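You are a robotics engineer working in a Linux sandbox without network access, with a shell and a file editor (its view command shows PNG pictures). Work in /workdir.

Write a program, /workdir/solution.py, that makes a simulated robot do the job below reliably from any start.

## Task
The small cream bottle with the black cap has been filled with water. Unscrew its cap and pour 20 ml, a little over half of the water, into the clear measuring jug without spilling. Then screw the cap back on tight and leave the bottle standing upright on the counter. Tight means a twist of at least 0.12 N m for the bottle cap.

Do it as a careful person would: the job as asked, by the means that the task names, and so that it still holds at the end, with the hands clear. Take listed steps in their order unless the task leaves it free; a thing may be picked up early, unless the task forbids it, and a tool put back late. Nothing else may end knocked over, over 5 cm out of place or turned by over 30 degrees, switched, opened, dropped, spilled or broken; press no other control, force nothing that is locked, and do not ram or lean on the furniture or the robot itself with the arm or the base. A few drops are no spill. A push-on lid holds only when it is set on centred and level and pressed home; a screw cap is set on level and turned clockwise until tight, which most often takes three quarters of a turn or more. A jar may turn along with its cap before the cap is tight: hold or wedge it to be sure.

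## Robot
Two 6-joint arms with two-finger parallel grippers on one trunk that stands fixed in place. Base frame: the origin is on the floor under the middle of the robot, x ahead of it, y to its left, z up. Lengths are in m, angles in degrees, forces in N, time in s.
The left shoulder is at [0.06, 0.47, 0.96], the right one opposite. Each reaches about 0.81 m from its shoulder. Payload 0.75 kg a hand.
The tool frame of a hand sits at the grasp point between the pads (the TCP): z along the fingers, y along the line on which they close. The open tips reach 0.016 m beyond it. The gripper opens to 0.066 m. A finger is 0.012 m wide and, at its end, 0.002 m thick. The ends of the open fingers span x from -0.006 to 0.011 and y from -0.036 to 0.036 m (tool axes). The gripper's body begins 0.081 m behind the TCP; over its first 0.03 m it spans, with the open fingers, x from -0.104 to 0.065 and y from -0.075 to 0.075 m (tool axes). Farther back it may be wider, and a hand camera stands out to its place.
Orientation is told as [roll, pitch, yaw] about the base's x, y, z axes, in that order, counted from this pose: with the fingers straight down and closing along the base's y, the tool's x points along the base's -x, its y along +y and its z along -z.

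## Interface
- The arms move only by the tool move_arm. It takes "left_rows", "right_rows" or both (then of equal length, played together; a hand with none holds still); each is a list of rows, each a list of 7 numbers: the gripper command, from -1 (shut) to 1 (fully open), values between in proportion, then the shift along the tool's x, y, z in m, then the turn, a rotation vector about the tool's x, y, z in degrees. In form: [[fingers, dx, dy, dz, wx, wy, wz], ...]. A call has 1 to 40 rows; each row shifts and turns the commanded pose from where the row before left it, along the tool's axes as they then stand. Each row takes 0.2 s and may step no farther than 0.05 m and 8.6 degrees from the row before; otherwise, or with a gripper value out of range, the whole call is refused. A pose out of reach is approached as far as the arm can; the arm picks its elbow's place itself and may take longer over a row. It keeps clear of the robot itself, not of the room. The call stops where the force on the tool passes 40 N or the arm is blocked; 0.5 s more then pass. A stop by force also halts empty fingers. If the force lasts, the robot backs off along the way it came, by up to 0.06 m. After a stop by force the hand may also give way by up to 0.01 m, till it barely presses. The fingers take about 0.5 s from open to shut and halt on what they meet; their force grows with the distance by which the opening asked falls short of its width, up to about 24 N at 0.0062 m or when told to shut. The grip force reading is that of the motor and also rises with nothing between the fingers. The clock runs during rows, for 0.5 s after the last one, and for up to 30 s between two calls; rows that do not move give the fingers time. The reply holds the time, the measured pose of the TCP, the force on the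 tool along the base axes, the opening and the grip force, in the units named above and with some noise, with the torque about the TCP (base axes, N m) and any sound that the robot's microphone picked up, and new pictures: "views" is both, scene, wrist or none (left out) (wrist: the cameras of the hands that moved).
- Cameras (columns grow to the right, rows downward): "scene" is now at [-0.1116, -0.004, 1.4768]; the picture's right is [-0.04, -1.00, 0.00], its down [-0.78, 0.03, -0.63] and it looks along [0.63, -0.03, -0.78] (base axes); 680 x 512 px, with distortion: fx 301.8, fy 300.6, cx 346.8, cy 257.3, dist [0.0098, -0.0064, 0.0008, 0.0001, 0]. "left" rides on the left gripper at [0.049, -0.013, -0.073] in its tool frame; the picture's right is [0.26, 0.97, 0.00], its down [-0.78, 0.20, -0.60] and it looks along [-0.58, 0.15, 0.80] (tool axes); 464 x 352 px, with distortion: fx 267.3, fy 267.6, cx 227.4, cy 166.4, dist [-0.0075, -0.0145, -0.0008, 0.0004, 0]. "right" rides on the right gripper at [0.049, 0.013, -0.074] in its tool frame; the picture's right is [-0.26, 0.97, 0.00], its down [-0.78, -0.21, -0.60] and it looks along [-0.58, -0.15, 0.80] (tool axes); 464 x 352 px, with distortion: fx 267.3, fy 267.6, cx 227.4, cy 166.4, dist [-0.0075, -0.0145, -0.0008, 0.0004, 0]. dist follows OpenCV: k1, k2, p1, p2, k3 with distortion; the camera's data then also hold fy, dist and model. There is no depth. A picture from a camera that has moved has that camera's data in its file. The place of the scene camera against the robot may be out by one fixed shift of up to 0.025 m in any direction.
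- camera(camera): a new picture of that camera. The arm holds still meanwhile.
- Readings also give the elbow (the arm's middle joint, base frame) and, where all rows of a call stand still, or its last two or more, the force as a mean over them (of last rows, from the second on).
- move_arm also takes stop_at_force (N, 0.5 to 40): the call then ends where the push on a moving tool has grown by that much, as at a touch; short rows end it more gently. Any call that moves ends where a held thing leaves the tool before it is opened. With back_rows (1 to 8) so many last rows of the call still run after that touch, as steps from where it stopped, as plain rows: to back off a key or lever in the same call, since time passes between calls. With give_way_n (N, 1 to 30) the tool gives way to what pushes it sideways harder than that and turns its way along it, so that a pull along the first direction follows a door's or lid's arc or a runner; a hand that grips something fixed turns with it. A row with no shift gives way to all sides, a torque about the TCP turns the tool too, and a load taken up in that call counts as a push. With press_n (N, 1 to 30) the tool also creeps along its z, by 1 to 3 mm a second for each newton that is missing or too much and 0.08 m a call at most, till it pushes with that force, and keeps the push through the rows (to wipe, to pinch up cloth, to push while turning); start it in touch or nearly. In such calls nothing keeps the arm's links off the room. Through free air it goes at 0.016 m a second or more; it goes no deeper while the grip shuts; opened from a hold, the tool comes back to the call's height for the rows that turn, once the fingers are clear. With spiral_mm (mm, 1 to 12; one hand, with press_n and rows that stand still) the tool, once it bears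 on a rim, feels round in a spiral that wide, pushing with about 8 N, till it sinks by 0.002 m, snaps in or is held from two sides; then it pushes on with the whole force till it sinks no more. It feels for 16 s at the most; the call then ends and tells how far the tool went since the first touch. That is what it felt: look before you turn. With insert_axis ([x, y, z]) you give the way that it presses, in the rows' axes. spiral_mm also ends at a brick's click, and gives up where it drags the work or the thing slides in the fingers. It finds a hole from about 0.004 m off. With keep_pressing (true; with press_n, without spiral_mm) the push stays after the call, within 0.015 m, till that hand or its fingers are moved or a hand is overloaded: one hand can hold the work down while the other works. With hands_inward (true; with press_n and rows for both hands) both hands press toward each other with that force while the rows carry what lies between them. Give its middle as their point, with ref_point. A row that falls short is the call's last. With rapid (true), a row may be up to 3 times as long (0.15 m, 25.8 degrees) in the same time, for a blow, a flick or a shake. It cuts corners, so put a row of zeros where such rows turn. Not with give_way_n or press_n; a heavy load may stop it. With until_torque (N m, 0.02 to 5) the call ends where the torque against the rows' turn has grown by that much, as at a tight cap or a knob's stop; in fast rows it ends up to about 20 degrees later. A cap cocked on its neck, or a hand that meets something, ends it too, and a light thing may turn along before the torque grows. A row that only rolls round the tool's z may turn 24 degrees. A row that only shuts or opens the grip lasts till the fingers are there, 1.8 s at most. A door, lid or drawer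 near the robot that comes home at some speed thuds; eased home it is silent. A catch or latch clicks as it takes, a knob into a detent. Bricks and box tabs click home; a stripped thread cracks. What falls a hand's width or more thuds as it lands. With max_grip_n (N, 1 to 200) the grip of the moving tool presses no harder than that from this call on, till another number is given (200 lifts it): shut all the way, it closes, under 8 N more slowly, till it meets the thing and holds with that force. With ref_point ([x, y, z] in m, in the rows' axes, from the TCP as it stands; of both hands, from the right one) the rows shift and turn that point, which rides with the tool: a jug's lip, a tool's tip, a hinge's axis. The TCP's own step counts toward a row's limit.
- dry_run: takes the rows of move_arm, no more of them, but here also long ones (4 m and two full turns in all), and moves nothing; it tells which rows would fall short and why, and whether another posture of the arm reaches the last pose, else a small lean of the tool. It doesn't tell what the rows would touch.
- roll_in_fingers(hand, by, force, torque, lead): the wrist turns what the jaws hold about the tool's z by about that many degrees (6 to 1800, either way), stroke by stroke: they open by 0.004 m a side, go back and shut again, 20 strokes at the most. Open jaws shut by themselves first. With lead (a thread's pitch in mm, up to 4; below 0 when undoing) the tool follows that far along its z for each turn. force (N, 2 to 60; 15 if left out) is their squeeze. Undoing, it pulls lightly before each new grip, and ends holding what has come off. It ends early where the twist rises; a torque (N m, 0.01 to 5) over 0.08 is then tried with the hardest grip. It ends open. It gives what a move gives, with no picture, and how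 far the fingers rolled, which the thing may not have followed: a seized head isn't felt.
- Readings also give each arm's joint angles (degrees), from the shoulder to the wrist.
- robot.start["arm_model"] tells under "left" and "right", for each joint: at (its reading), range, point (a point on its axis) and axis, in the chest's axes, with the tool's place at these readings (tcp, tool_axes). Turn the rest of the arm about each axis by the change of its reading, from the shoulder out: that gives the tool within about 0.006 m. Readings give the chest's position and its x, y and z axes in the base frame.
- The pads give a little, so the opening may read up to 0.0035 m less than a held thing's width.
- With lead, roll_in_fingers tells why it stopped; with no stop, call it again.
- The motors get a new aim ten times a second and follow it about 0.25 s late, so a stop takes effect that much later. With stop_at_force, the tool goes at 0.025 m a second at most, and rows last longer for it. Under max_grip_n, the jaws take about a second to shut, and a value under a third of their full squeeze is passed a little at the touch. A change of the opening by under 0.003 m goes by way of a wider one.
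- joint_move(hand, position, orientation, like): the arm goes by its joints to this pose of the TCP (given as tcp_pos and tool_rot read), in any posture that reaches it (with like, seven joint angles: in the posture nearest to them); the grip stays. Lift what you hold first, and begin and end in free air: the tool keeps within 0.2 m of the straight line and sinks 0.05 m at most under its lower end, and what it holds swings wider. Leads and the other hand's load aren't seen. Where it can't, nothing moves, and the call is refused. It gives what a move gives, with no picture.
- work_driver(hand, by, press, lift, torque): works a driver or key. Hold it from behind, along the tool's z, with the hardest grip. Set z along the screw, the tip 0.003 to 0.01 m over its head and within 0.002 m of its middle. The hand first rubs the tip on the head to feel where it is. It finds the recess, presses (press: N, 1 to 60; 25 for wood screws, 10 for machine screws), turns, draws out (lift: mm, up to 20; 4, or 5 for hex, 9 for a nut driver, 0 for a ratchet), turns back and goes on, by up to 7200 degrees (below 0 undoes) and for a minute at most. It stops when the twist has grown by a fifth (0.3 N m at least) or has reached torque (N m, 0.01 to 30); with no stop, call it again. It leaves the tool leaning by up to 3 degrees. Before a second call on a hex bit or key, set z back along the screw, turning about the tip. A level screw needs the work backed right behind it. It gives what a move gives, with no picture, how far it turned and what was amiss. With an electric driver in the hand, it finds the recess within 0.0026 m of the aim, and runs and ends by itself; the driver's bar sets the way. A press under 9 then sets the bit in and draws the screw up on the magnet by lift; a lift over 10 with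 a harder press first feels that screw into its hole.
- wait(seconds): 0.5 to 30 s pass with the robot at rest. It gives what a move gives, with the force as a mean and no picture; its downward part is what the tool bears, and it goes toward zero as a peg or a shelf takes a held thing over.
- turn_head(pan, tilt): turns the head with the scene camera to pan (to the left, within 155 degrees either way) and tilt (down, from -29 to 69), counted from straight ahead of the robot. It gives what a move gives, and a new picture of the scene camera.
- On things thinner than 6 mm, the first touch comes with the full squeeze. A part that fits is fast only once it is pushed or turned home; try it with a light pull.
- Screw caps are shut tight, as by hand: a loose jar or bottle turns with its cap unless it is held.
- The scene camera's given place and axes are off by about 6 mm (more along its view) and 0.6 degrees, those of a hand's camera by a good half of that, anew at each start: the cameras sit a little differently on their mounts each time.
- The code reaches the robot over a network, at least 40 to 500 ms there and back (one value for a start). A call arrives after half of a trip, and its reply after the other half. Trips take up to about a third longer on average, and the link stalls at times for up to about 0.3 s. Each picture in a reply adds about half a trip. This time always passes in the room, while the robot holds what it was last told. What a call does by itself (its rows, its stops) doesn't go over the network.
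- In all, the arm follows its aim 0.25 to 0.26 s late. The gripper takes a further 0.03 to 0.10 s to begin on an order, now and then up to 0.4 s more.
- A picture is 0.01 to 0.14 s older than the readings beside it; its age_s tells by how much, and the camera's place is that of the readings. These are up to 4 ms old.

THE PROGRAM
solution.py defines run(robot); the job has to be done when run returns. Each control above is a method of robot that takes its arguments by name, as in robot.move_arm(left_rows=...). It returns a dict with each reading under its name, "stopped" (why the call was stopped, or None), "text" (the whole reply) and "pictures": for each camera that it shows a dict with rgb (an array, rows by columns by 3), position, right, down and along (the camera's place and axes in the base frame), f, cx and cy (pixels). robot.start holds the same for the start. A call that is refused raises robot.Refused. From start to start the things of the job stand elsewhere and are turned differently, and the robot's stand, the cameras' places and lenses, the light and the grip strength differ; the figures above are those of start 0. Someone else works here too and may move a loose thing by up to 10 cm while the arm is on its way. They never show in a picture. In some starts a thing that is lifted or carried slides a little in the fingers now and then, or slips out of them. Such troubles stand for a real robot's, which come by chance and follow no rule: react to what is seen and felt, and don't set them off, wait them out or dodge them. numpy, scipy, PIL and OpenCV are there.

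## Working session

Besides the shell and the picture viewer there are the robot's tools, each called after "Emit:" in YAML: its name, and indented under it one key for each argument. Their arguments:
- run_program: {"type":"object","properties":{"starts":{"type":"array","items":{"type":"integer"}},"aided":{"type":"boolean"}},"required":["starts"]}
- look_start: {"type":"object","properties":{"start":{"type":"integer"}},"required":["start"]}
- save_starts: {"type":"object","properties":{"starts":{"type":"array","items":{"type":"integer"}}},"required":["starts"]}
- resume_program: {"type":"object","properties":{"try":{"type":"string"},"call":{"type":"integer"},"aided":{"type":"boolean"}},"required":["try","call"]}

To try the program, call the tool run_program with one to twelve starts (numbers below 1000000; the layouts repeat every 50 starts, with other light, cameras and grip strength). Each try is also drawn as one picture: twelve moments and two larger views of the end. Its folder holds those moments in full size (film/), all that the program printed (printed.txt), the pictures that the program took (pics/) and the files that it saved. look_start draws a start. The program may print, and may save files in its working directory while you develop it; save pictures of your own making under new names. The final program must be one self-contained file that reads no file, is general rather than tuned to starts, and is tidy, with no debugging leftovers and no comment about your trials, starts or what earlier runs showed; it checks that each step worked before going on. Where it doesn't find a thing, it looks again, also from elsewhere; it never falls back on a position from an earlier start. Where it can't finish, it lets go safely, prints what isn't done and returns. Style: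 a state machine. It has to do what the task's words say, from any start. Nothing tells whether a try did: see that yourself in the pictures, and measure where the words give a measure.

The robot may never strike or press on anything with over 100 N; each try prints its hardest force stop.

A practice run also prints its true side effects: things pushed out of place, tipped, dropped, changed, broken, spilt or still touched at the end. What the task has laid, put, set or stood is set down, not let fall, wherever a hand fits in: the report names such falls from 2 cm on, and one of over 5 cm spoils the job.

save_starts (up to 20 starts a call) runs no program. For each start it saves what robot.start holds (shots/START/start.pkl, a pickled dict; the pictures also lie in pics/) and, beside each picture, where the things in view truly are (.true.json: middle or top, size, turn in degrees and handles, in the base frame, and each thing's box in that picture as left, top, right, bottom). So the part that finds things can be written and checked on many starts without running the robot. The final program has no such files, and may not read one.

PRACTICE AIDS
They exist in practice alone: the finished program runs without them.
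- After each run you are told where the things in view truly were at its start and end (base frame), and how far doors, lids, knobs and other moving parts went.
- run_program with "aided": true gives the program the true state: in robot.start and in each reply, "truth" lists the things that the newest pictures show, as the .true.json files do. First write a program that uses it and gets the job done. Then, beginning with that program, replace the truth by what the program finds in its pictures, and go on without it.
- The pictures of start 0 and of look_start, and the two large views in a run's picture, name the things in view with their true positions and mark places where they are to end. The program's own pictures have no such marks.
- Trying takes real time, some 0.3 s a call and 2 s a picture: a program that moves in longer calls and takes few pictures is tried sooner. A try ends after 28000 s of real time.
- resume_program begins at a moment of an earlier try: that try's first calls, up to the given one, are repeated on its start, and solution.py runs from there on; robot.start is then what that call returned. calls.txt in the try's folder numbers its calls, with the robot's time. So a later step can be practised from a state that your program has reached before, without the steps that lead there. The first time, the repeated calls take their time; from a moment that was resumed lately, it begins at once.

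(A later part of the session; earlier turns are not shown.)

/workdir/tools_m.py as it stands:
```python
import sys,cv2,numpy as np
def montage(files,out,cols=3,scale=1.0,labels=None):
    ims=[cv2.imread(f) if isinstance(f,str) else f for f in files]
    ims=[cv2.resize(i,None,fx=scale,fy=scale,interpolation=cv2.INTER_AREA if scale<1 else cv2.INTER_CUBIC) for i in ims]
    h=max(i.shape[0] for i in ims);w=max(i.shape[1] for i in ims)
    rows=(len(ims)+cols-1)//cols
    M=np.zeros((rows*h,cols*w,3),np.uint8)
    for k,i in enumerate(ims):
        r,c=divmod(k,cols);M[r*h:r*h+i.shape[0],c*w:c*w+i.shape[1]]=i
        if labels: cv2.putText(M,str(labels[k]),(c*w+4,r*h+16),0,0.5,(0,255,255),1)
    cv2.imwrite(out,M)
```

View /workdir/tmp/m0.png

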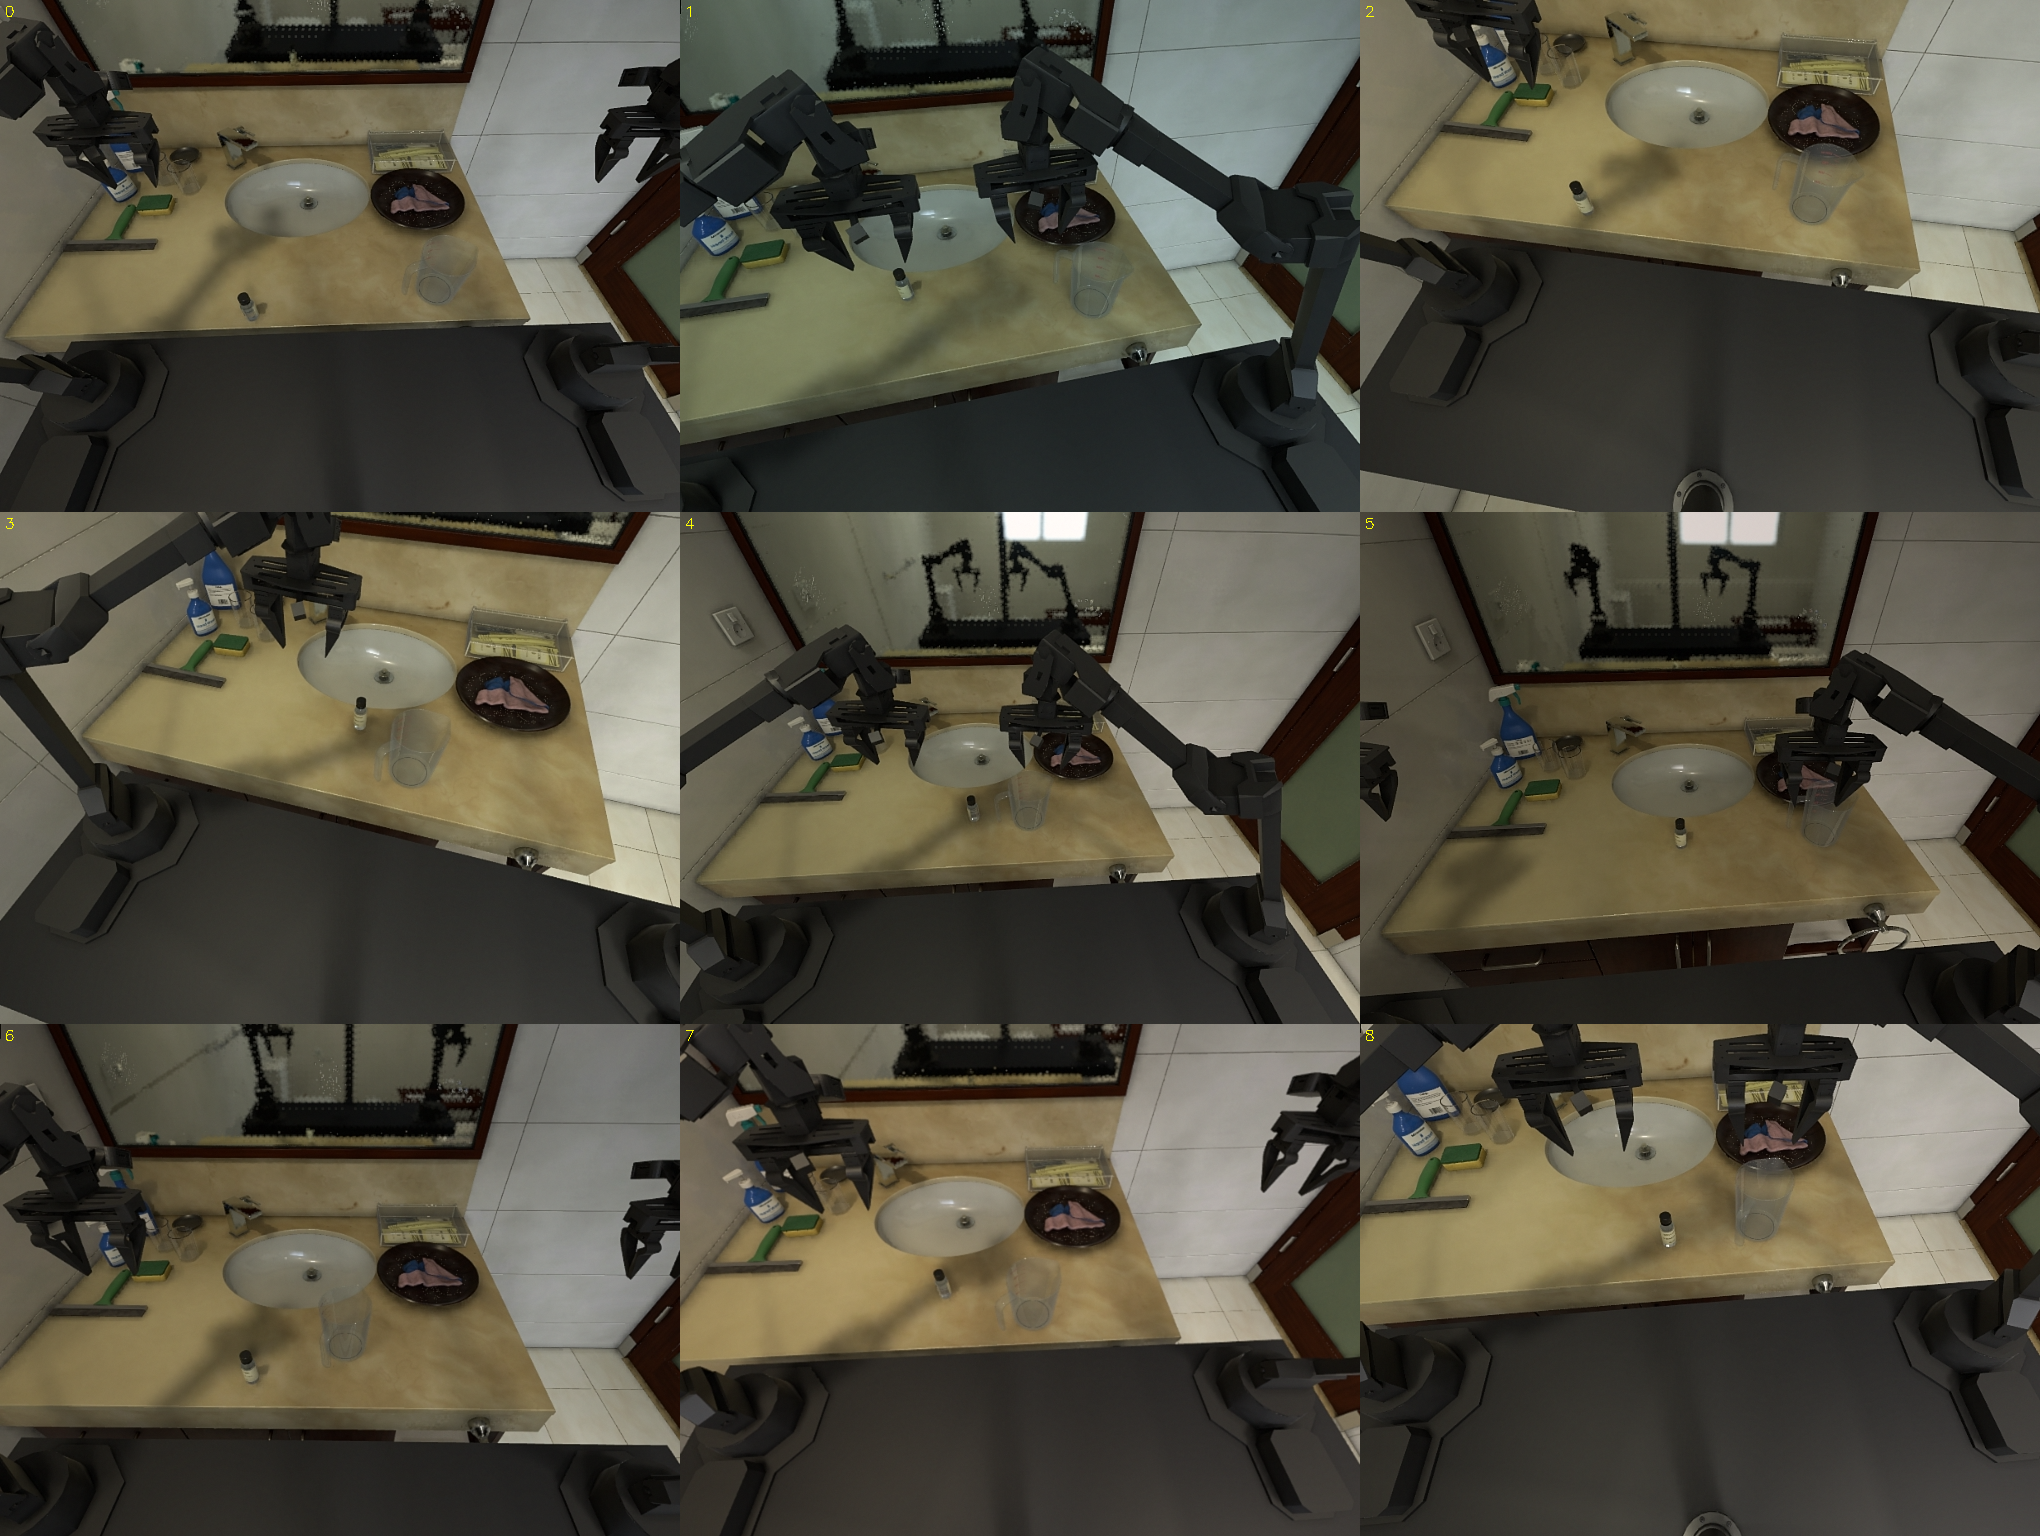

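View /workdir/tmp/m1.png

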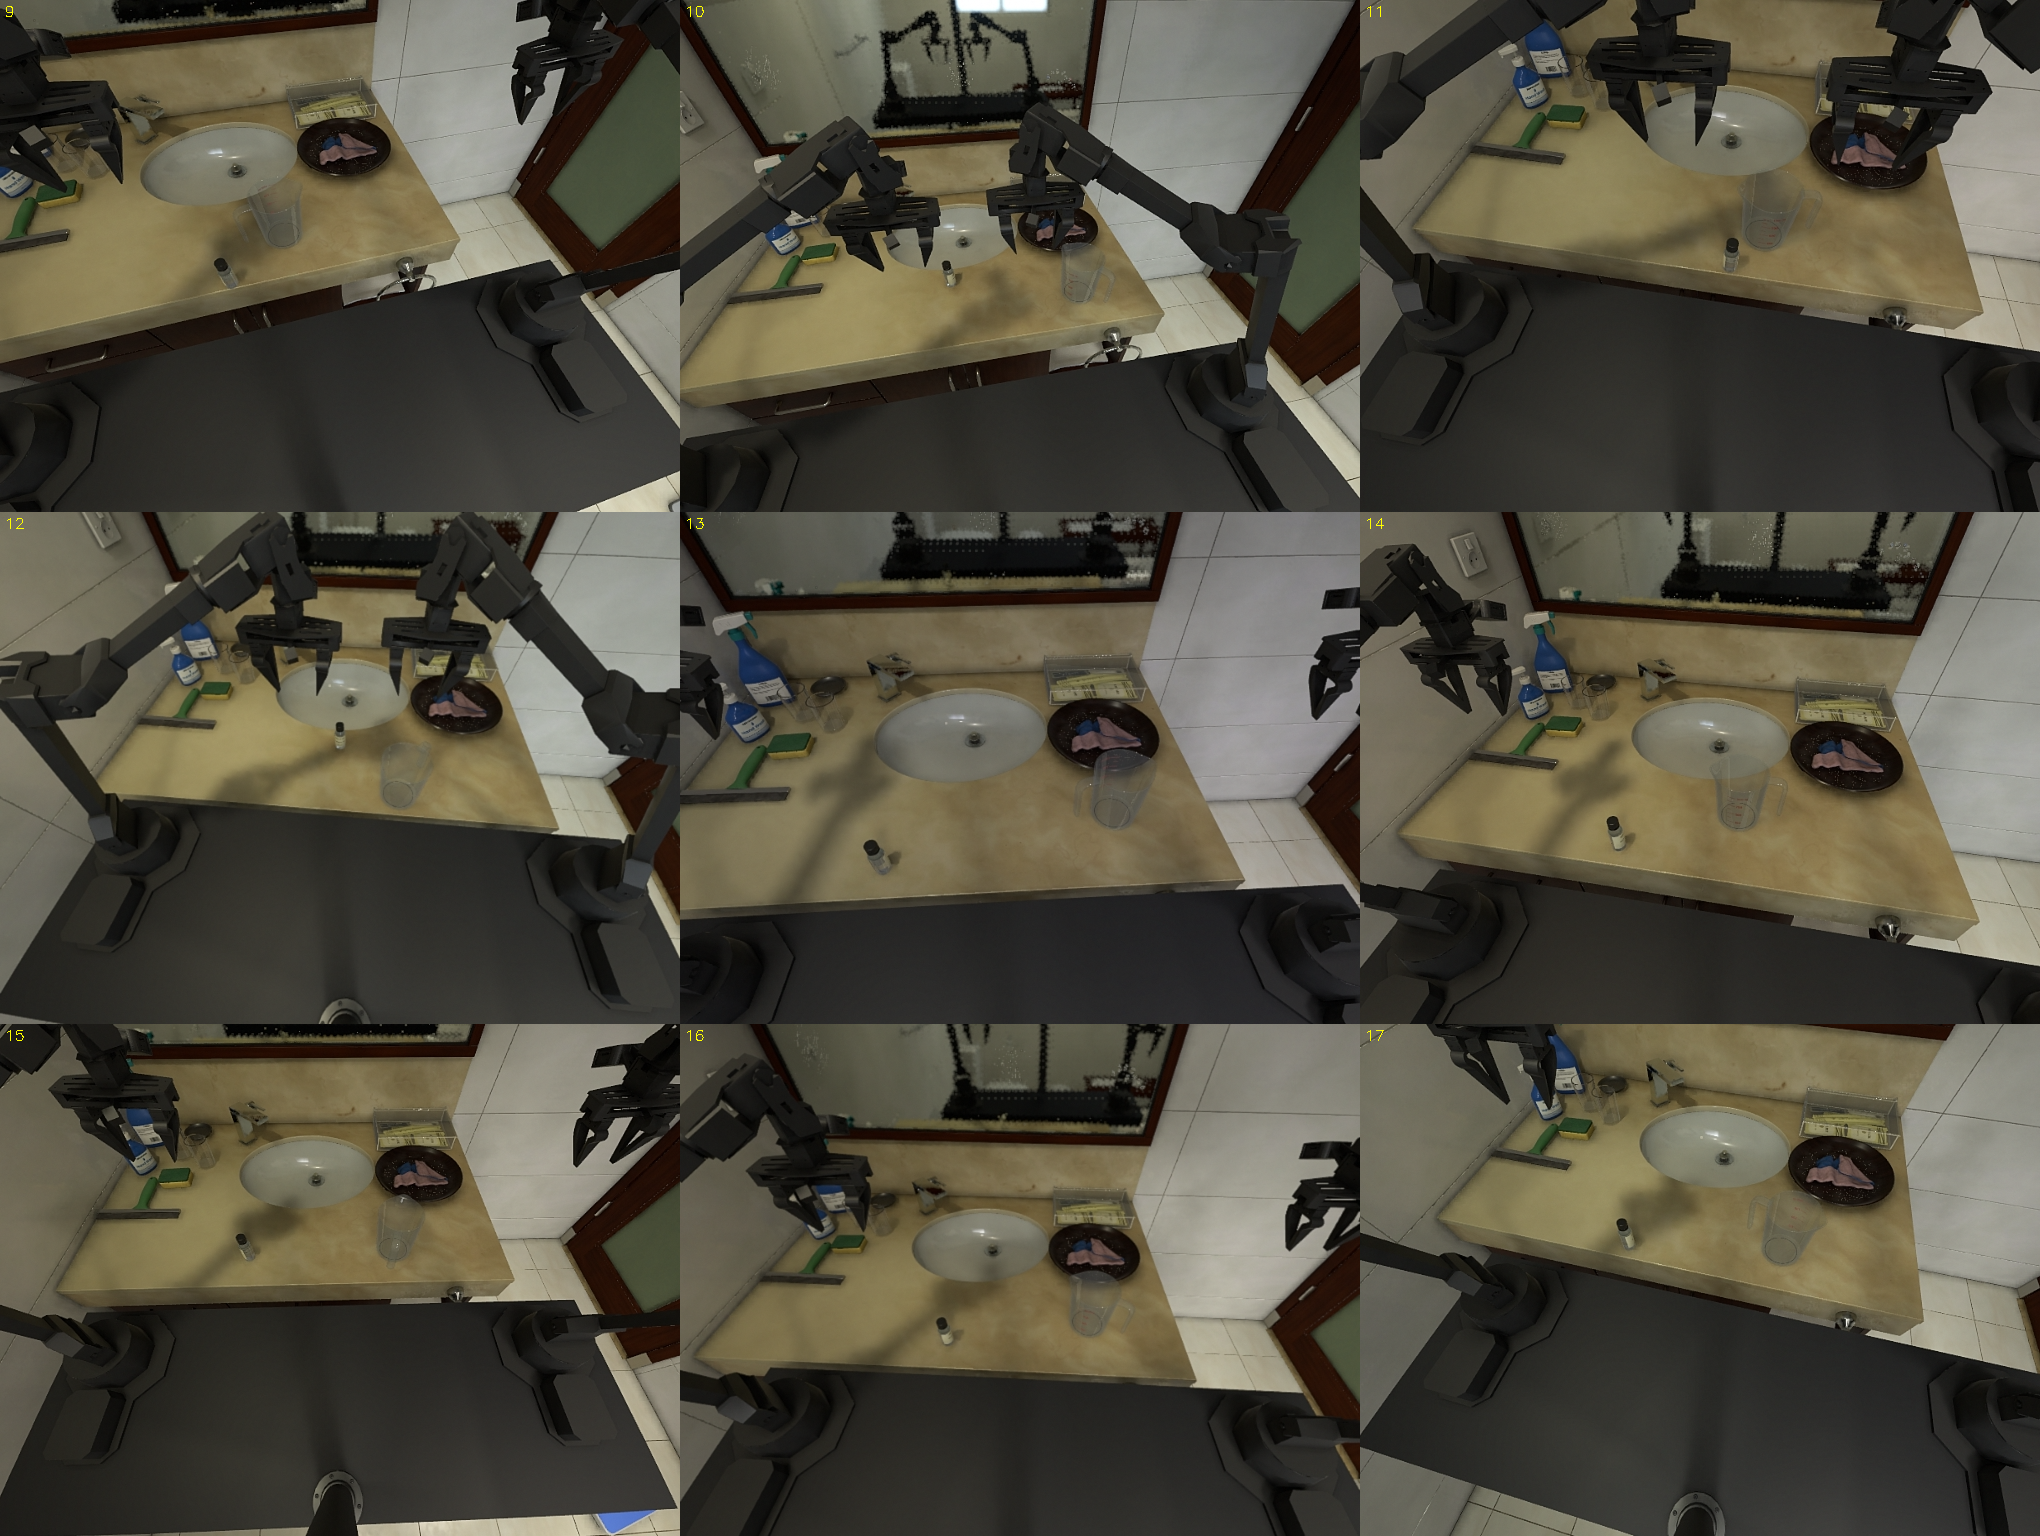

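```bash
cd /workdir; python3 -c "
import json,numpy as np
for i in range(30):
    t={x['name']:x for x in json.load(open(f'shots/{i}/pics/000_scene.true.json'))['things']}
    b=np.array(t['shower gel bottle']['centre'][:2]);j=np.array(t['measuring jug']['centre'][:2])
    L=np.array([.06,.47]);R=np.array([.06,-.47]);n=np.linalg.norm
    print(i,b,j,t['measuring jug']['yaw'],'bL %.2f bR %.2f jL %.2f jR %.2f bj %.2f'%(n(b-L),n(b-R),n(j-L),n(j-R),n(b-j)))
"
cat > solution.py <<'E'
import numpy as np, os, sys
from scipy.spatial.transform import Rotation as Rot
D=np.diag([-1.,1,-1])
def rot(rpy): return Rot.from_euler('xyz',rpy,degrees=True).as_matrix()@D
def pose(r,h): return np.array(r[h+'_tcp_pos']),rot(r[h+'_tool_rot'])
def rows(p,R,q,S,g,step=0.03,ang=7):
    w=Rot.from_matrix(R.T@S).as_rotvec(degrees=True)
    n=int(max(1,np.ceil(np.linalg.norm(q-p)/step),np.ceil(np.linalg.norm(w)/ang)))
    out=[];dR=Rot.from_rotvec(w/n,degrees=True).as_matrix()
    for i in range(n):
        out.append([g,*map(float,R.T@(q-p)/n),*map(float,w/n)]);R=R@dR
    return out
def run(robot):
    print(os.getcwd(),os.path.exists('/workdir/tools_m.py'),[a for a in dir(robot) if a[0]!='_'])
    r=robot.start
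    print(r['truth'])
    b=np.array([t for t in r['truth'] if t['name']=='bottle cap'][0]['centre']) if isinstance(r['truth'],list) else np.array([.241,.228,.886])
    def go(h,q,rpy,g=1,views='none',**k):
        nonlocal r
        p,R=pose(r,h)
        r=robot.move_arm(**{h+'_rows':rows(p,R,np.array(q),rot(rpy),g)},views=views,**k)
        print('go',h,np.round(q,4),rpy,'->',r[h+'_tcp_pos'],r[h+'_tool_rot'],r[h+'_ft_force'],r['time'],r['stopped'])
    go('left',b+[0,0,.10],[0,0,0])
    print(r['text'])
    for i in range(3):
        r=robot.move_arm(left_rows=[[1,0,0,0,0,0,0]]);print(r['left_tcp_pos'],r['left_tool_rot'],r['time'])
    go('left',b+[0,0,.10],[0,0,0],views='both')
    print(r['text']); print(r['truth'])
    for ax in range(3):
      for s in (1,-1):
        for i in range(6):
            d=[0,0,0];d[ax]=s*.001
            r=robot.move_arm(left_rows=[[1,*d,0,0,0]]);print(d,r['left_tcp_pos'],r['left_tool_rot'],r['left_ft_force'],r['left_joint angles'])
    go('left',b+[0,0,.03],[0,0,0],views='wrist')
    go('left',b+[0,0,.15],[0,0,0])
    go('left',b+[0,.06,.1],[0,-55,-70])
    go('left',b+[-.015,.04,-.01],[0,-55,-70],views='both')
    go('left',b+[0,0,-.04],[0,-55,-70],views='both')
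    go('left',b+[-.015,.04,.05],[0,-55,-70])
    go('right',[.33,-.27,1.05],[0,0,30],views='both')
    print(robot.dry_run(right_rows=[[1,0,0,-.1,0,0,0],[1,-.6,0,0,0,0,0]]))
E
```

```text
0 [0.241 0.228] [ 0.298 -0.219] 107.0 bL 0.30 bR 0.72 jL 0.73 jR 0.35 bj 0.45
1 [0.475 0.162] [ 0.378 -0.26 ] 55.0 bL 0.52 bR 0.76 jL 0.80 jR 0.38 bj 0.43
2 [0.311 0.356] [ 0.398 -0.151] 75.0 bL 0.28 bR 0.86 jL 0.71 jR 0.46 bj 0.51
3 [0.477 0.129] [ 0.36  -0.007] 134.0 bL 0.54 bR 0.73 jL 0.56 jR 0.55 bj 0.18
4 [0.418 0.109] [ 0.406 -0.043] 109.0 bL 0.51 bR 0.68 jL 0.62 jR 0.55 bj 0.15
5 [0.496 0.012] [ 0.509 -0.359] 88.0 bL 0.63 bR 0.65 jL 0.94 jR 0.46 bj 0.37
6 [0.328 0.206] [0.414 0.003] 154.0 bL 0.38 bR 0.73 jL 0.59 jR 0.59 bj 0.22
7 [0.363 0.174] [ 0.285 -0.038] 127.0 bL 0.42 bR 0.71 jL 0.56 jR 0.49 bj 0.23
8 [0.358 0.046] [ 0.378 -0.153] 144.0 bL 0.52 bR 0.60 jL 0.70 jR 0.45 bj 0.20
9 [0.324 0.138] [0.44  0.012] 104.0 bL 0.42 bR 0.66 jL 0.60 jR 0.61 bj 0.17
10 [0.531 0.101] [ 0.421 -0.288] -143.0 bL 0.60 bR 0.74 jL 0.84 jR 0.40 bj 0.40
11 [0.279 0.017] [ 0.383 -0.063] -82.0 bL 0.50 bR 0.53 jL 0.62 jR 0.52 bj 0.13
12 [0.433 0.075] [ 0.287 -0.108] -37.0 bL 0.54 bR 0.66 jL 0.62 jR 0.43 bj 0.23
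13 [0.273 0.272] [ 0.384 -0.207] 105.0 bL 0.29 bR 0.77 jL 0.75 jR 0.42 bj 0.49
14 [0.308 0.28 ] [0.44  0.013] -94.0 bL 0.31 bR 0.79 jL 0.59 jR 0.61 bj 0.30
15 [0.356 0.245] [ 0.364 -0.169] 165.0 bL 0.37 bR 0.77 jL 0.71 jR 0.43 bj 0.41
16 [0.285 0.218] [ 0.357 -0.165] -119.0 bL 0.34 bR 0.72 jL 0.70 jR 0.43 bj 0.39
17 [0.296 0.31 ] [ 0.381 -0.052] 72.0 bL 0.29 bR 0.81 jL 0.61 jR 0.53 bj 0.37
18 [0.427 0.289] [ 0.487 -0.128] 112.0 bL 0.41 bR 0.84 jL 0.73 jR 0.55 bj 0.42
19 [0.347 0.208] [ 0.326 -0.124] 175.0 bL 0.39 bR 0.74 jL 0.65 jR 0.44 bj 0.33
20 [0.469 0.08 ] [ 0.401 -0.169] 8.0 bL 0.57 bR 0.69 jL 0.72 jR 0.45 bj 0.26
21 [0.379 0.187] [ 0.313 -0.146] 42.0 bL 0.43 bR 0.73 jL 0.67 jR 0.41 bj 0.34
22 [0.297 0.176] [0.389 0.007] -72.0 bL 0.38 bR 0.69 jL 0.57 jR 0.58 bj 0.19
23 [0.357 0.128] [ 0.535 -0.054] -167.0 bL 0.45 bR 0.67 jL 0.71 jR 0.63 bj 0.25
24 [0.469 0.065] [ 0.403 -0.134] 115.0 bL 0.58 bR 0.67 jL 0.69 jR 0.48 bj 0.21
25 [0.513 0.19 ] [ 0.421 -0.003] 28.0 bL 0.53 bR 0.80 jL 0.60 jR 0.59 bj 0.21
26 [0.318 0.28 ] [ 0.407 -0.216] -61.0 bL 0.32 bR 0.79 jL 0.77 jR 0.43 bj 0.50
27 [0.504 0.249] [ 0.419 -0.157] 24.0 bL 0.50 bR 0.85 jL 0.72 jR 0.48 bj 0.41
28 [0.508 0.092] [ 0.46  -0.133] -114.0 bL 0.59 bR 0.72 jL 0.72 jR 0.52 bj 0.23
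29 [0.446 0.226] [ 0.363 -0.162] -107.0 bL 0.46 bR 0.80 jL 0.70 jR 0.43 bj 0.40
```

Emit:
run_program:
  starts: [0]
  aided: true

```text
start 0: the program ran to its end; ended at 45 s after 49 calls; force stops 0; side effects: none; picture: runs/004_start0/film.png
truly, at the start (base frame, m): shower gel bottle middle [0.241, 0.228, 0.845], turned 97.0 degrees; measuring jug middle [0.298, -0.219, 0.872], turned 107.0 degrees; bottle cap middle [0.241, 0.228, 0.886], turned 97.0 degrees
truly, at the end (base frame, m): shower gel bottle middle [0.241, 0.228, 0.845], turned 97.0 degrees; measuring jug middle [0.298, -0.219, 0.872], turned 107.0 degrees; bottle cap middle [0.241, 0.228, 0.886], turned 97.0 degrees; cleaning cloth middle [0.636, -0.245, 0.818]; round tray middle [0.642, -0.245, 0.815], turned -90.0 degrees
15.0, -0.3, 73.4, 53.3]
[0, 0, -0.001] [0.2416, 0.2281, 0.9802] [0.2, -0.2, 0.0] [-1.6, 2.7, -1.3] [53.3, -8.4, 0.0, 115.0, -0.3, 73.5, 53.3]
[0, 0, -0.001] [0.2412, 0.2286, 0.9799] [0.3, -0.1, -0.1] [-2.2, 3.1, -3.2] [53.3, -8.4, 0.0, 115.0, -0.3, 73.7, 53.3]
[0, 0, -0.001] [0.2408, 0.229, 0.9801] [0.5, 0.0, -0.1] [-5.1, 7.8, -4.8] [53.3, -8.4, 0.0, 114.9, -0.3, 73.9, 53.3]
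[0, 0, -0.001] [0.2405, 0.2293, 0.9804] [0.6, 0.1, -0.1] [-3.6, 6.2, -5.6] [53.3, -8.4, 0.0, 114.9, -0.3, 74.1, 53.3]
go left [0.241 0.228 0.916] [0, 0, 0] -> [0.2425, 0.2254, 0.9243] [-0.4, -0.2, 0.1] [0.3, 0.0, 6.1] 34.3 None
go left [0.241 0.228 1.036] [0, 0, 0] -> [0.2403, 0.2275, 1.0206] [1.1, 0.9, 0.0] [1.2, -1.6, -8.3] 35.7 None
go left [0.241 0.288 0.986] [0, -55, -70] -> [0.2422, 0.2879, 0.9969] [2.1, -56.3, -71.7] [-1.7, -2.4, 5.4] 38.9 None
go left [0.226 0.268 0.876] [0, -55, -70] -> [0.2272, 0.2668, 0.8777] [-0.1, -55.4, -70.0] [1.7, -0.5, 6.3] 40.5 None
go left [0.241 0.228 0.846] [0, -55, -70] -> [0.2367, 0.2312, 0.8434] [-1.2, -54.5, -68.5] [-4.3, 6.3, 10.1] 41.5 None
go left [0.226 0.268 0.936] [0, -55, -70] -> [0.2246, 0.267, 0.9284] [-1.6, -54.7, -69.1] [-0.5, -2.8, -8.8] 43.0 None
go right [ 0.33 -0.27  1.05] [0, 0, 30] -> [0.3286, -0.2719, 1.0495] [-0.5, 0.3, 29.6] [-11.0, -8.7, -5.6] 45.2 None
{'stopped': None, 'text': 'right hand would fall short: row 2 (row 2: joint 5 at its end (1 is at the shoulder); short by 0.475 m and 0.0 degrees; no clear posture reaches the last pose from here)', 'right hand would fall short': 'row 2 (row 2: joint 5 at its end (1 is at the shoulder); short by 0.475 m and 0.0 degrees; no clear posture reaches the last pose from here)', 'truth': [{'name': 'shower gel bottle', 'centre': [0.241, 0.228, 0.845], 'size': [0.031, 0.031, 0.09], 'yaw': 97.0, 'tilt': 0, 'foot_top_z': [0.8, 0.89]}, {'name': 'measuring jug', 'centre': [0.298, -0.219, 0.872], 'size': [0.173, 0.12, 0.145], 'yaw': 107.0, 'tilt': 0, 'foot_top_z': [0.8, 0.945], 'handles': [[0.275, -0.142, 0.88]]}, {'name': 'bottle cap', 'centre': [0.241, 0.228, 0.886], 'size': [0.024, 0.024, 0.015], 'yaw': 97.0, 'tilt': 0, 'foot_top_z': [0.878, 0.893]}, {'name': 'cleaning cloth',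 'centre': [0.636, -0.245, 0.818], 'corners': [[0.7, -0.271, 0.821], [0.678, -0.182, 0.809], [0.585, -0.163, 0.807], [0.597, -0.341, 0.814]], 'top_z': 0.835}, {'name': 'round tray', 'centre': [0.642, -0.245, 0.815], 'size': [0.302, 0.302, 0.03], 'yaw': -90.0, 'tilt': 0, 'foot_top_z': [0.8, 0.83]}], 'pictures': {}}
```

```bash
cd /workdir/runs/004_start0; ls . pics film; cut -c1-220 printed.txt | head -100; head -5 calls.txt
```

```text
.:
calls.txt
film
film.png
pics
printed.txt
solution.py

film:
00_0s.png
01_5s.png
02_11s.png
03_16s.png
04_22s.png
05_27s.png
06_32s.png
07_39s.png
08_40s.png
09_42s.png
10_45s.png
11_45s.png

pics:
000_left.json
000_left.png
000_right.json
000_right.png
000_scene.json
000_scene.png
005_left.json
005_left.png
005_scene.json
005_scene.png
047_left.json
047_left.png
051_left.json
051_left.png
051_scene.json
051_scene.png
052_left.json
052_left.png
052_scene.json
052_scene.png
054_right.json
054_right.png
054_scene.json
054_scene.png
/workdir/runs/004_start0 True ['Refused', 'start']
[{'name': 'shower gel bottle', 'centre': [0.241, 0.228, 0.845], 'size': [0.031, 0.031, 0.09], 'yaw': 97.0, 'tilt': 0, 'foot_top_z': [0.8, 0.89]}, {'name': 'measuring jug', 'centre': [0.298, -0.219, 0.872], 'size': [0.173
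go left [0.241 0.228 0.986] [0, 0, 0] -> [0.2417, 0.2289, 0.9908] [-0.1, -0.5, 0.0] [1.5, -0.1, 6.1] 2.2 None
time: 2.2
left_tcp_pos: [0.2417, 0.2289, 0.9908]
left_tool_rot: [-0.1, -0.5, 0.0]
left_ft_force: [1.5, -0.1, 6.1]
left_torque: [0.33, 0.27, 0.01]
left_finger_gap: 0.0661
left_finger_force: 0.2
left_joint angles: [53.2, -9.3, 0.0, 113.8, -0.3, 75.1, 53.2]
left_elbow: [0.0665, 0.4641, 1.2657]
right_tcp_pos: [0.3003, -0.4696, 1.1581]
right_tool_rot: [0.1, 0.3, 0.2]
right_ft_force: [0.3, 0.3, -0.6]
right_torque: [0.01, -0.24, 0.0]
right_finger_gap: 0.0659
right_finger_force: 0.1
right_joint angles: [0.0, -19.3, 0.0, 90.8, 0.1, 108.8, -0.2]
right_elbow: [0.0168, -0.4686, 1.2651]
left joints allow a turn about the tool's z of: [220.0, -120.0]
chest position: [0.0, -0.0001, 0.9601]
chest axes: [[1.0, 0.0, 0.0], [0.0, 1.0, 0.0], [0.0, 0.0, 1.0]]
head pan, tilt: [-2.4, 51.0]
[0.2414, 0.2283, 0.9893] [-0.1, -0.5, 0.0] 3.0
[0.2413, 0.2284, 0.9891] [-0.1, -0.5, 0.0] 3.7
[0.2412, 0.2284, 0.9889] [-0.1, -0.4, 0.0] 4.5
go left [0.241 0.228 0.986] [0, 0, 0] -> [0.241, 0.2283, 0.987] [0.1, -0.3, 0.0] [1.2, -0.1, 6.6] 5.3 None
time: 5.3
left_tcp_pos: [0.241, 0.2283, 0.987]
left_tool_rot: [0.1, -0.3, 0.0]
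left_ft_force: [1.2, -0.1, 6.6]
left_torque: [0.37, 0.27, -0.05]
left_finger_gap: 0.0661
left_finger_force: 0.1
left_joint angles: [53.4, -8.9, 0.0, 114.2, -0.3, 74.6, 53.4]
left_elbow: [0.0666, 0.4613, 1.2667]
right_tcp_pos: [0.3002, -0.4696, 1.1581]
right_tool_rot: [0.1, 0.3, 0.2]
right_ft_force: [0.3, -0.8, -0.3]
right_torque: [0.05, -0.18, 0.0]
right_finger_gap: 0.0659
right_finger_force: 0.1
right_joint angles: [0.0, -19.3, 0.0, 90.8, 0.1, 108.9, -0.2]
right_elbow: [0.0168, -0.4686, 1.2651]
left joints allow a turn about the tool's z of: [220.0, -120.0]
chest position: [0.0, -0.0001, 0.9601]
chest axes: [[1.0, 0.0, 0.0], [0.0, 1.0, 0.0], [0.0, 0.0, 1.0]]
head pan, tilt: [-2.4, 51.0]
[{'name': 'shower gel bottle', 'centre': [0.241, 0.228, 0.845], 'size': [0.031, 0.031, 0.09], 'yaw': 97.0, 'tilt': 0, 'foot_top_z': [0.8, 0.89]}, {'name': 'measuring jug', 'centre': [0.298, -0.219, 0.872], 'size': [0.173
[0.001, 0, 0] [0.2404, 0.2284, 0.9855] [0.1, -0.3, 0.0] [1.1, -0.3, 7.4] [53.4, -8.9, 0.0, 114.5, -0.3, 74.4, 53.4]
[0.001, 0, 0] [0.2403, 0.2285, 0.9853] [0.1, -0.3, 0.0] [2.2, -0.5, 5.9] [53.4, -8.9, 0.0, 114.5, -0.3, 74.4, 53.4]
[0.001, 0, 0] [0.24, 0.2283, 0.9851] [0.2, -0.3, 0.0] [2.5, -0.7, 5.1] [53.5, -8.9, 0.0, 114.5, -0.3, 74.4, 53.5]
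[0.001, 0, 0] [0.2384, 0.2288, 0.9837] [0.4, -0.1, 0.0] [4.0, -3.5, 5.2] [53.7, -8.9, 0.0, 114.8, -0.3, 74.4, 53.6]
[0.001, 0, 0] [0.2378, 0.2284, 0.9835] [0.4, -0.1, -0.1] [2.3, -1.5, 3.6] [53.9, -8.9, 0.0, 114.8, -0.3, 74.4, 53.8]
[0.001, 0, 0] [0.2373, 0.2282, 0.9834] [0.4, -0.1, -0.1] [3.2, -2.5, 3.2] [54.0, -8.9, 0.0, 114.9, -0.3, 74.4, 53.9]
[-0.001, 0, 0] [0.2371, 0.2281, 0.9833] [0.4, -0.1, -0.1] [2.4, -0.6, 1.7] [54.0, -8.9, 0.0, 114.9, -0.3, 74.4, 53.9]
[-0.001, 0, 0] [0.2371, 0.2281, 0.9833] [0.4, -0.1, -0.1] [-1.7, -0.2, 1.2] [54.0, -8.9, 0.0, 114.9, -0.3, 74.4, 53.9]
[-0.001, 0, 0] [0.2376, 0.2284, 0.9833] [0.4, -0.1, 0.0] [-3.9, 4.4, -0.8] [53.9, -8.9, 0.0, 114.9, -0.3, 74.4, 53.9]
[-0.001, 0, 0] [0.2379, 0.2285, 0.9834] [0.4, -0.1, 0.0] [-4.3, 4.3, -0.9] [53.8, -8.9, 0.0, 114.8, -0.3, 74.4, 53.8]
[-0.001, 0, 0] [0.2393, 0.2294, 0.9833] [0.4, -0.1, 0.0] [-6.0, 7.0, -1.1] [53.5, -8.9, 0.0, 114.8, -0.3, 74.4, 53.5]
[-0.001, 0, 0] [0.2396, 0.2294, 0.9833] [0.4, -0.1, 0.0] [-6.7, 7.2, -3.1] [53.4, -8.8, 0.0, 114.8, -0.3, 74.4, 53.5]
[0, 0.001, 0] [0.2397, 0.2294, 0.9834] [0.4, -0.1, 0.0] [-3.5, 2.2, -0.2] [53.4, -8.8, 0.0, 114.8, -0.3, 74.3, 53.5]
[0, 0.001, 0] [0.2398, 0.2294, 0.9834] [0.4, -0.1, 0.0] [-3.6, 2.1, 0.3] [53.4, -8.8, 0.0, 114.7, -0.3, 74.3, 53.5]
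[0, 0.001, 0] [0.2406, 0.2297, 0.9834] [0.4, -0.1, 0.0] [-1.2, 0.4, 0.7] [53.3, -8.8, 0.0, 114.7, -0.3, 74.3, 53.3]
[0, 0.001, 0] [0.2415, 0.2303, 0.9835] [0.4, -0.1, 0.0] [1.0, -2.4, 2.6] [53.0, -8.8, 0.0, 114.7, -0.3, 74.3, 53.1]
[0, 0.001, 0] [0.2416, 0.2308, 0.9831] [0.4, 0.0, 0.0] [3.7, -5.4, 3.7] [53.0, -8.8, 0.0, 114.8, -0.3, 74.3, 53.0]
[0, 0.001, 0] [0.242, 0.2324, 0.9827] [0.5, 0.0, 0.0] [4.9, -6.7, 2.3] [52.8, -8.8, 0.0, 114.9, -0.3, 74.3, 52.8]
[0, -0.001, 0] [0.2418, 0.2327, 0.9823] [0.6, 0.1, 0.0] [3.5, -4.3, 3.2] [52.8, -8.8, 0.0, 115.0, -0.3, 74.3, 52.8]
[0, -0.001, 0] [0.2417, 0.2328, 0.9822] [0.6, 0.1, 0.0] [0.4, -0.9, 0.6] [52.8, -8.8, 0.0, 115.0, -0.3, 74.3, 52.8]
[0, -0.001, 0] [0.2417, 0.2328, 0.9822] [0.6, 0.1, 0.0] [-0.9, 2.5, -0.2] [52.8, -8.8, 0.0, 115.0, -0.3, 74.3, 52.8]
[0, -0.001, 0] [0.2415, 0.2325, 0.9823] [0.6, 0.1, -0.1] [-1.8, 5.1, -1.2] [52.8, -8.8, 0.0, 115.0, -0.3, 74.3, 52.8]
[0, -0.001, 0] [0.2408, 0.2315, 0.9823] [0.6, 0.1, 0.0] [-5.4, 7.9, -3.1] [53.0, -8.8, 0.0, 115.0, -0.3, 74.3, 53.0]
[0, -0.001, 0] [0.2407, 0.23, 0.9825] [0.5, 0.0, 0.0] [-6.5, 9.4, -4.2] [53.2, -8.7, 0.0, 114.8, -0.3, 74.3, 53.2]
[0, 0, 0.001] [0.2407, 0.2298, 0.9826] [0.5, 0.0, 0.0] [-3.4, 5.5, -1.1] [53.2, -8.7, 0.0, 114.7, -0.3, 74.3, 53.2]
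[0, 0, 0.001] [0.2407, 0.2296, 0.9826] [0.4, -0.1, 0.0] [-2.0, 4.2, 0.7] [53.2, -8.7, 0.0, 114.7, -0.3, 74.3, 53.2]
[0, 0, 0.001] [0.241, 0.2293, 0.9828] [0.3, -0.1, 0.0] [-1.8, 3.8, 4.1] [53.3, -8.7, 0.0, 114.7, -0.3, 74.1, 53.3]
[0, 0, 0.001] [0.2413, 0.2288, 0.9825] [0.2, -0.2, 0.0] [-1.3, 1.3, 6.0] [53.3, -8.6, 0.0, 114.7, -0.3, 73.9, 53.3]
[0, 0, 0.001] [0.2419, 0.2279, 0.9813] [0.2, -0.2, 0.0] [0.5, -0.2, 5.2] [53.3, -8.4, 0.0, 114.8, -0.3, 73.7, 53.3]
[0, 0, 0.001] [0.2418, 0.228, 0.9805] [0.1, -0.3, 0.0] [1.4, -0.1, 6.6] [53.3, -8.4, 0.0, 114.9, -0.3, 73.4, 53.3]
[0, 0, -0.001] [0.2417, 0.228, 0.9804] [0.1, -0.3, 0.0] [0.4, 1.1, 3.1] [53.3, -8.4, 0.0, 115.0, -0.3, 73.4, 53.3]
[0, 0, -0.001] [0.2417, 0.228, 0.9803] [0.2, -0.3, 0.0] [-2.5, 2.6, 0.7] [53.3, -8.4, 0.0, 115.0, -0.3, 73.4, 53.3]
[0, 0, -0.001] [0.2416, 0.2281, 0.9802] [0.2, -0.2, 0.0] [-1.6, 2.7, -1.3] [53.3, -8.4, 0.0, 115.0, -0.3, 73.5, 53.3]
[0, 0, -0.001] [0.2412, 0.2286, 0.9799] [0.3, -0.1, -0.1] [-2.2, 3.1, -3.2] [53.3, -8.4, 0.0, 115.0, -0.3, 73.7, 53.3]
[0, 0, -0.001] [0.2408, 0.229, 0.9801] [0.5, 0.0, -0.1] [-5.1, 7.8, -4.8] [53.3, -8.4, 0.0, 114.9, -0.3, 73.9, 53.3]
[0, 0, -0.001] [0.2405, 0.2293, 0.9804] [0.6, 0.1, -0.1] [-3.6, 6.2, -5.6] [53.3, -8.4, 0.0, 114.9, -0.3, 74.1, 53.3]
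go left [0.241 0.228 0.916] [0, 0, 0] -> [0.2425, 0.2254, 0.9243] [-0.4, -0.2, 0.1] [0.3, 0.0, 6.1] 34.3 None
go left [0.241 0.228 1.036] [0, 0, 0] -> [0.2403, 0.2275, 1.0206] [1.1, 0.9, 0.0] [1.2, -1.6, -8.3] 35.7 None
go left [0.241 0.288 0.986] [0, -55, -70] -> [0.2422, 0.2879, 0.9969] [2.1, -56.3, -71.7] [-1.7, -2.4, 5.4] 38.9 None
go left [0.226 0.268 0.876] [0, -55, -70] -> [0.2272, 0.2668, 0.8777] [-0.1, -55.4, -70.0] [1.7, -0.5, 6.3] 40.5 None
go left [0.241 0.228 0.846] [0, -55, -70] -> [0.2367, 0.2312, 0.8434] [-1.2, -54.5, -68.5] [-4.3, 6.3, 10.1] 41.5 None
go left [0.226 0.268 0.936] [0, -55, -70] -> [0.2246, 0.267, 0.9284] [-1.6, -54.7, -69.1] [-0.5, -2.8, -8.8] 43.0 None
go right [ 0.33 -0.27  1.05] [0, 0, 30] -> [0.3286, -0.2719, 1.0495] [-0.5, 0.3, 29.6] [-11.0, -8.7, -5.6] 45.2 None
{'stopped': None, 'text': 'right hand would fall short: row 2 (row 2: joint 5 at its end (1 is at the shoulder); short by 0.475 m and 0.0 degrees; no clear posture reaches the last pose from here)', 'right hand would fal
1 2.2 s move_arm
2 3.0 s move_arm
3 3.7 s move_arm
4 4.5 s move_arm
5 5.3 s move_arm
```

```bash
cd /workdir; python3 -c "
from tools_m import *
d='runs/004_start0/pics/'
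montage([d+f for f in ['005_left.png','047_left.png','051_left.png','052_left.png','054_right.png']]+[cv2.imread(d+'052_scene.png')[120:472,50:514]],'tmp/a.png',3,1.4)
"
```

```text
(no output)
```

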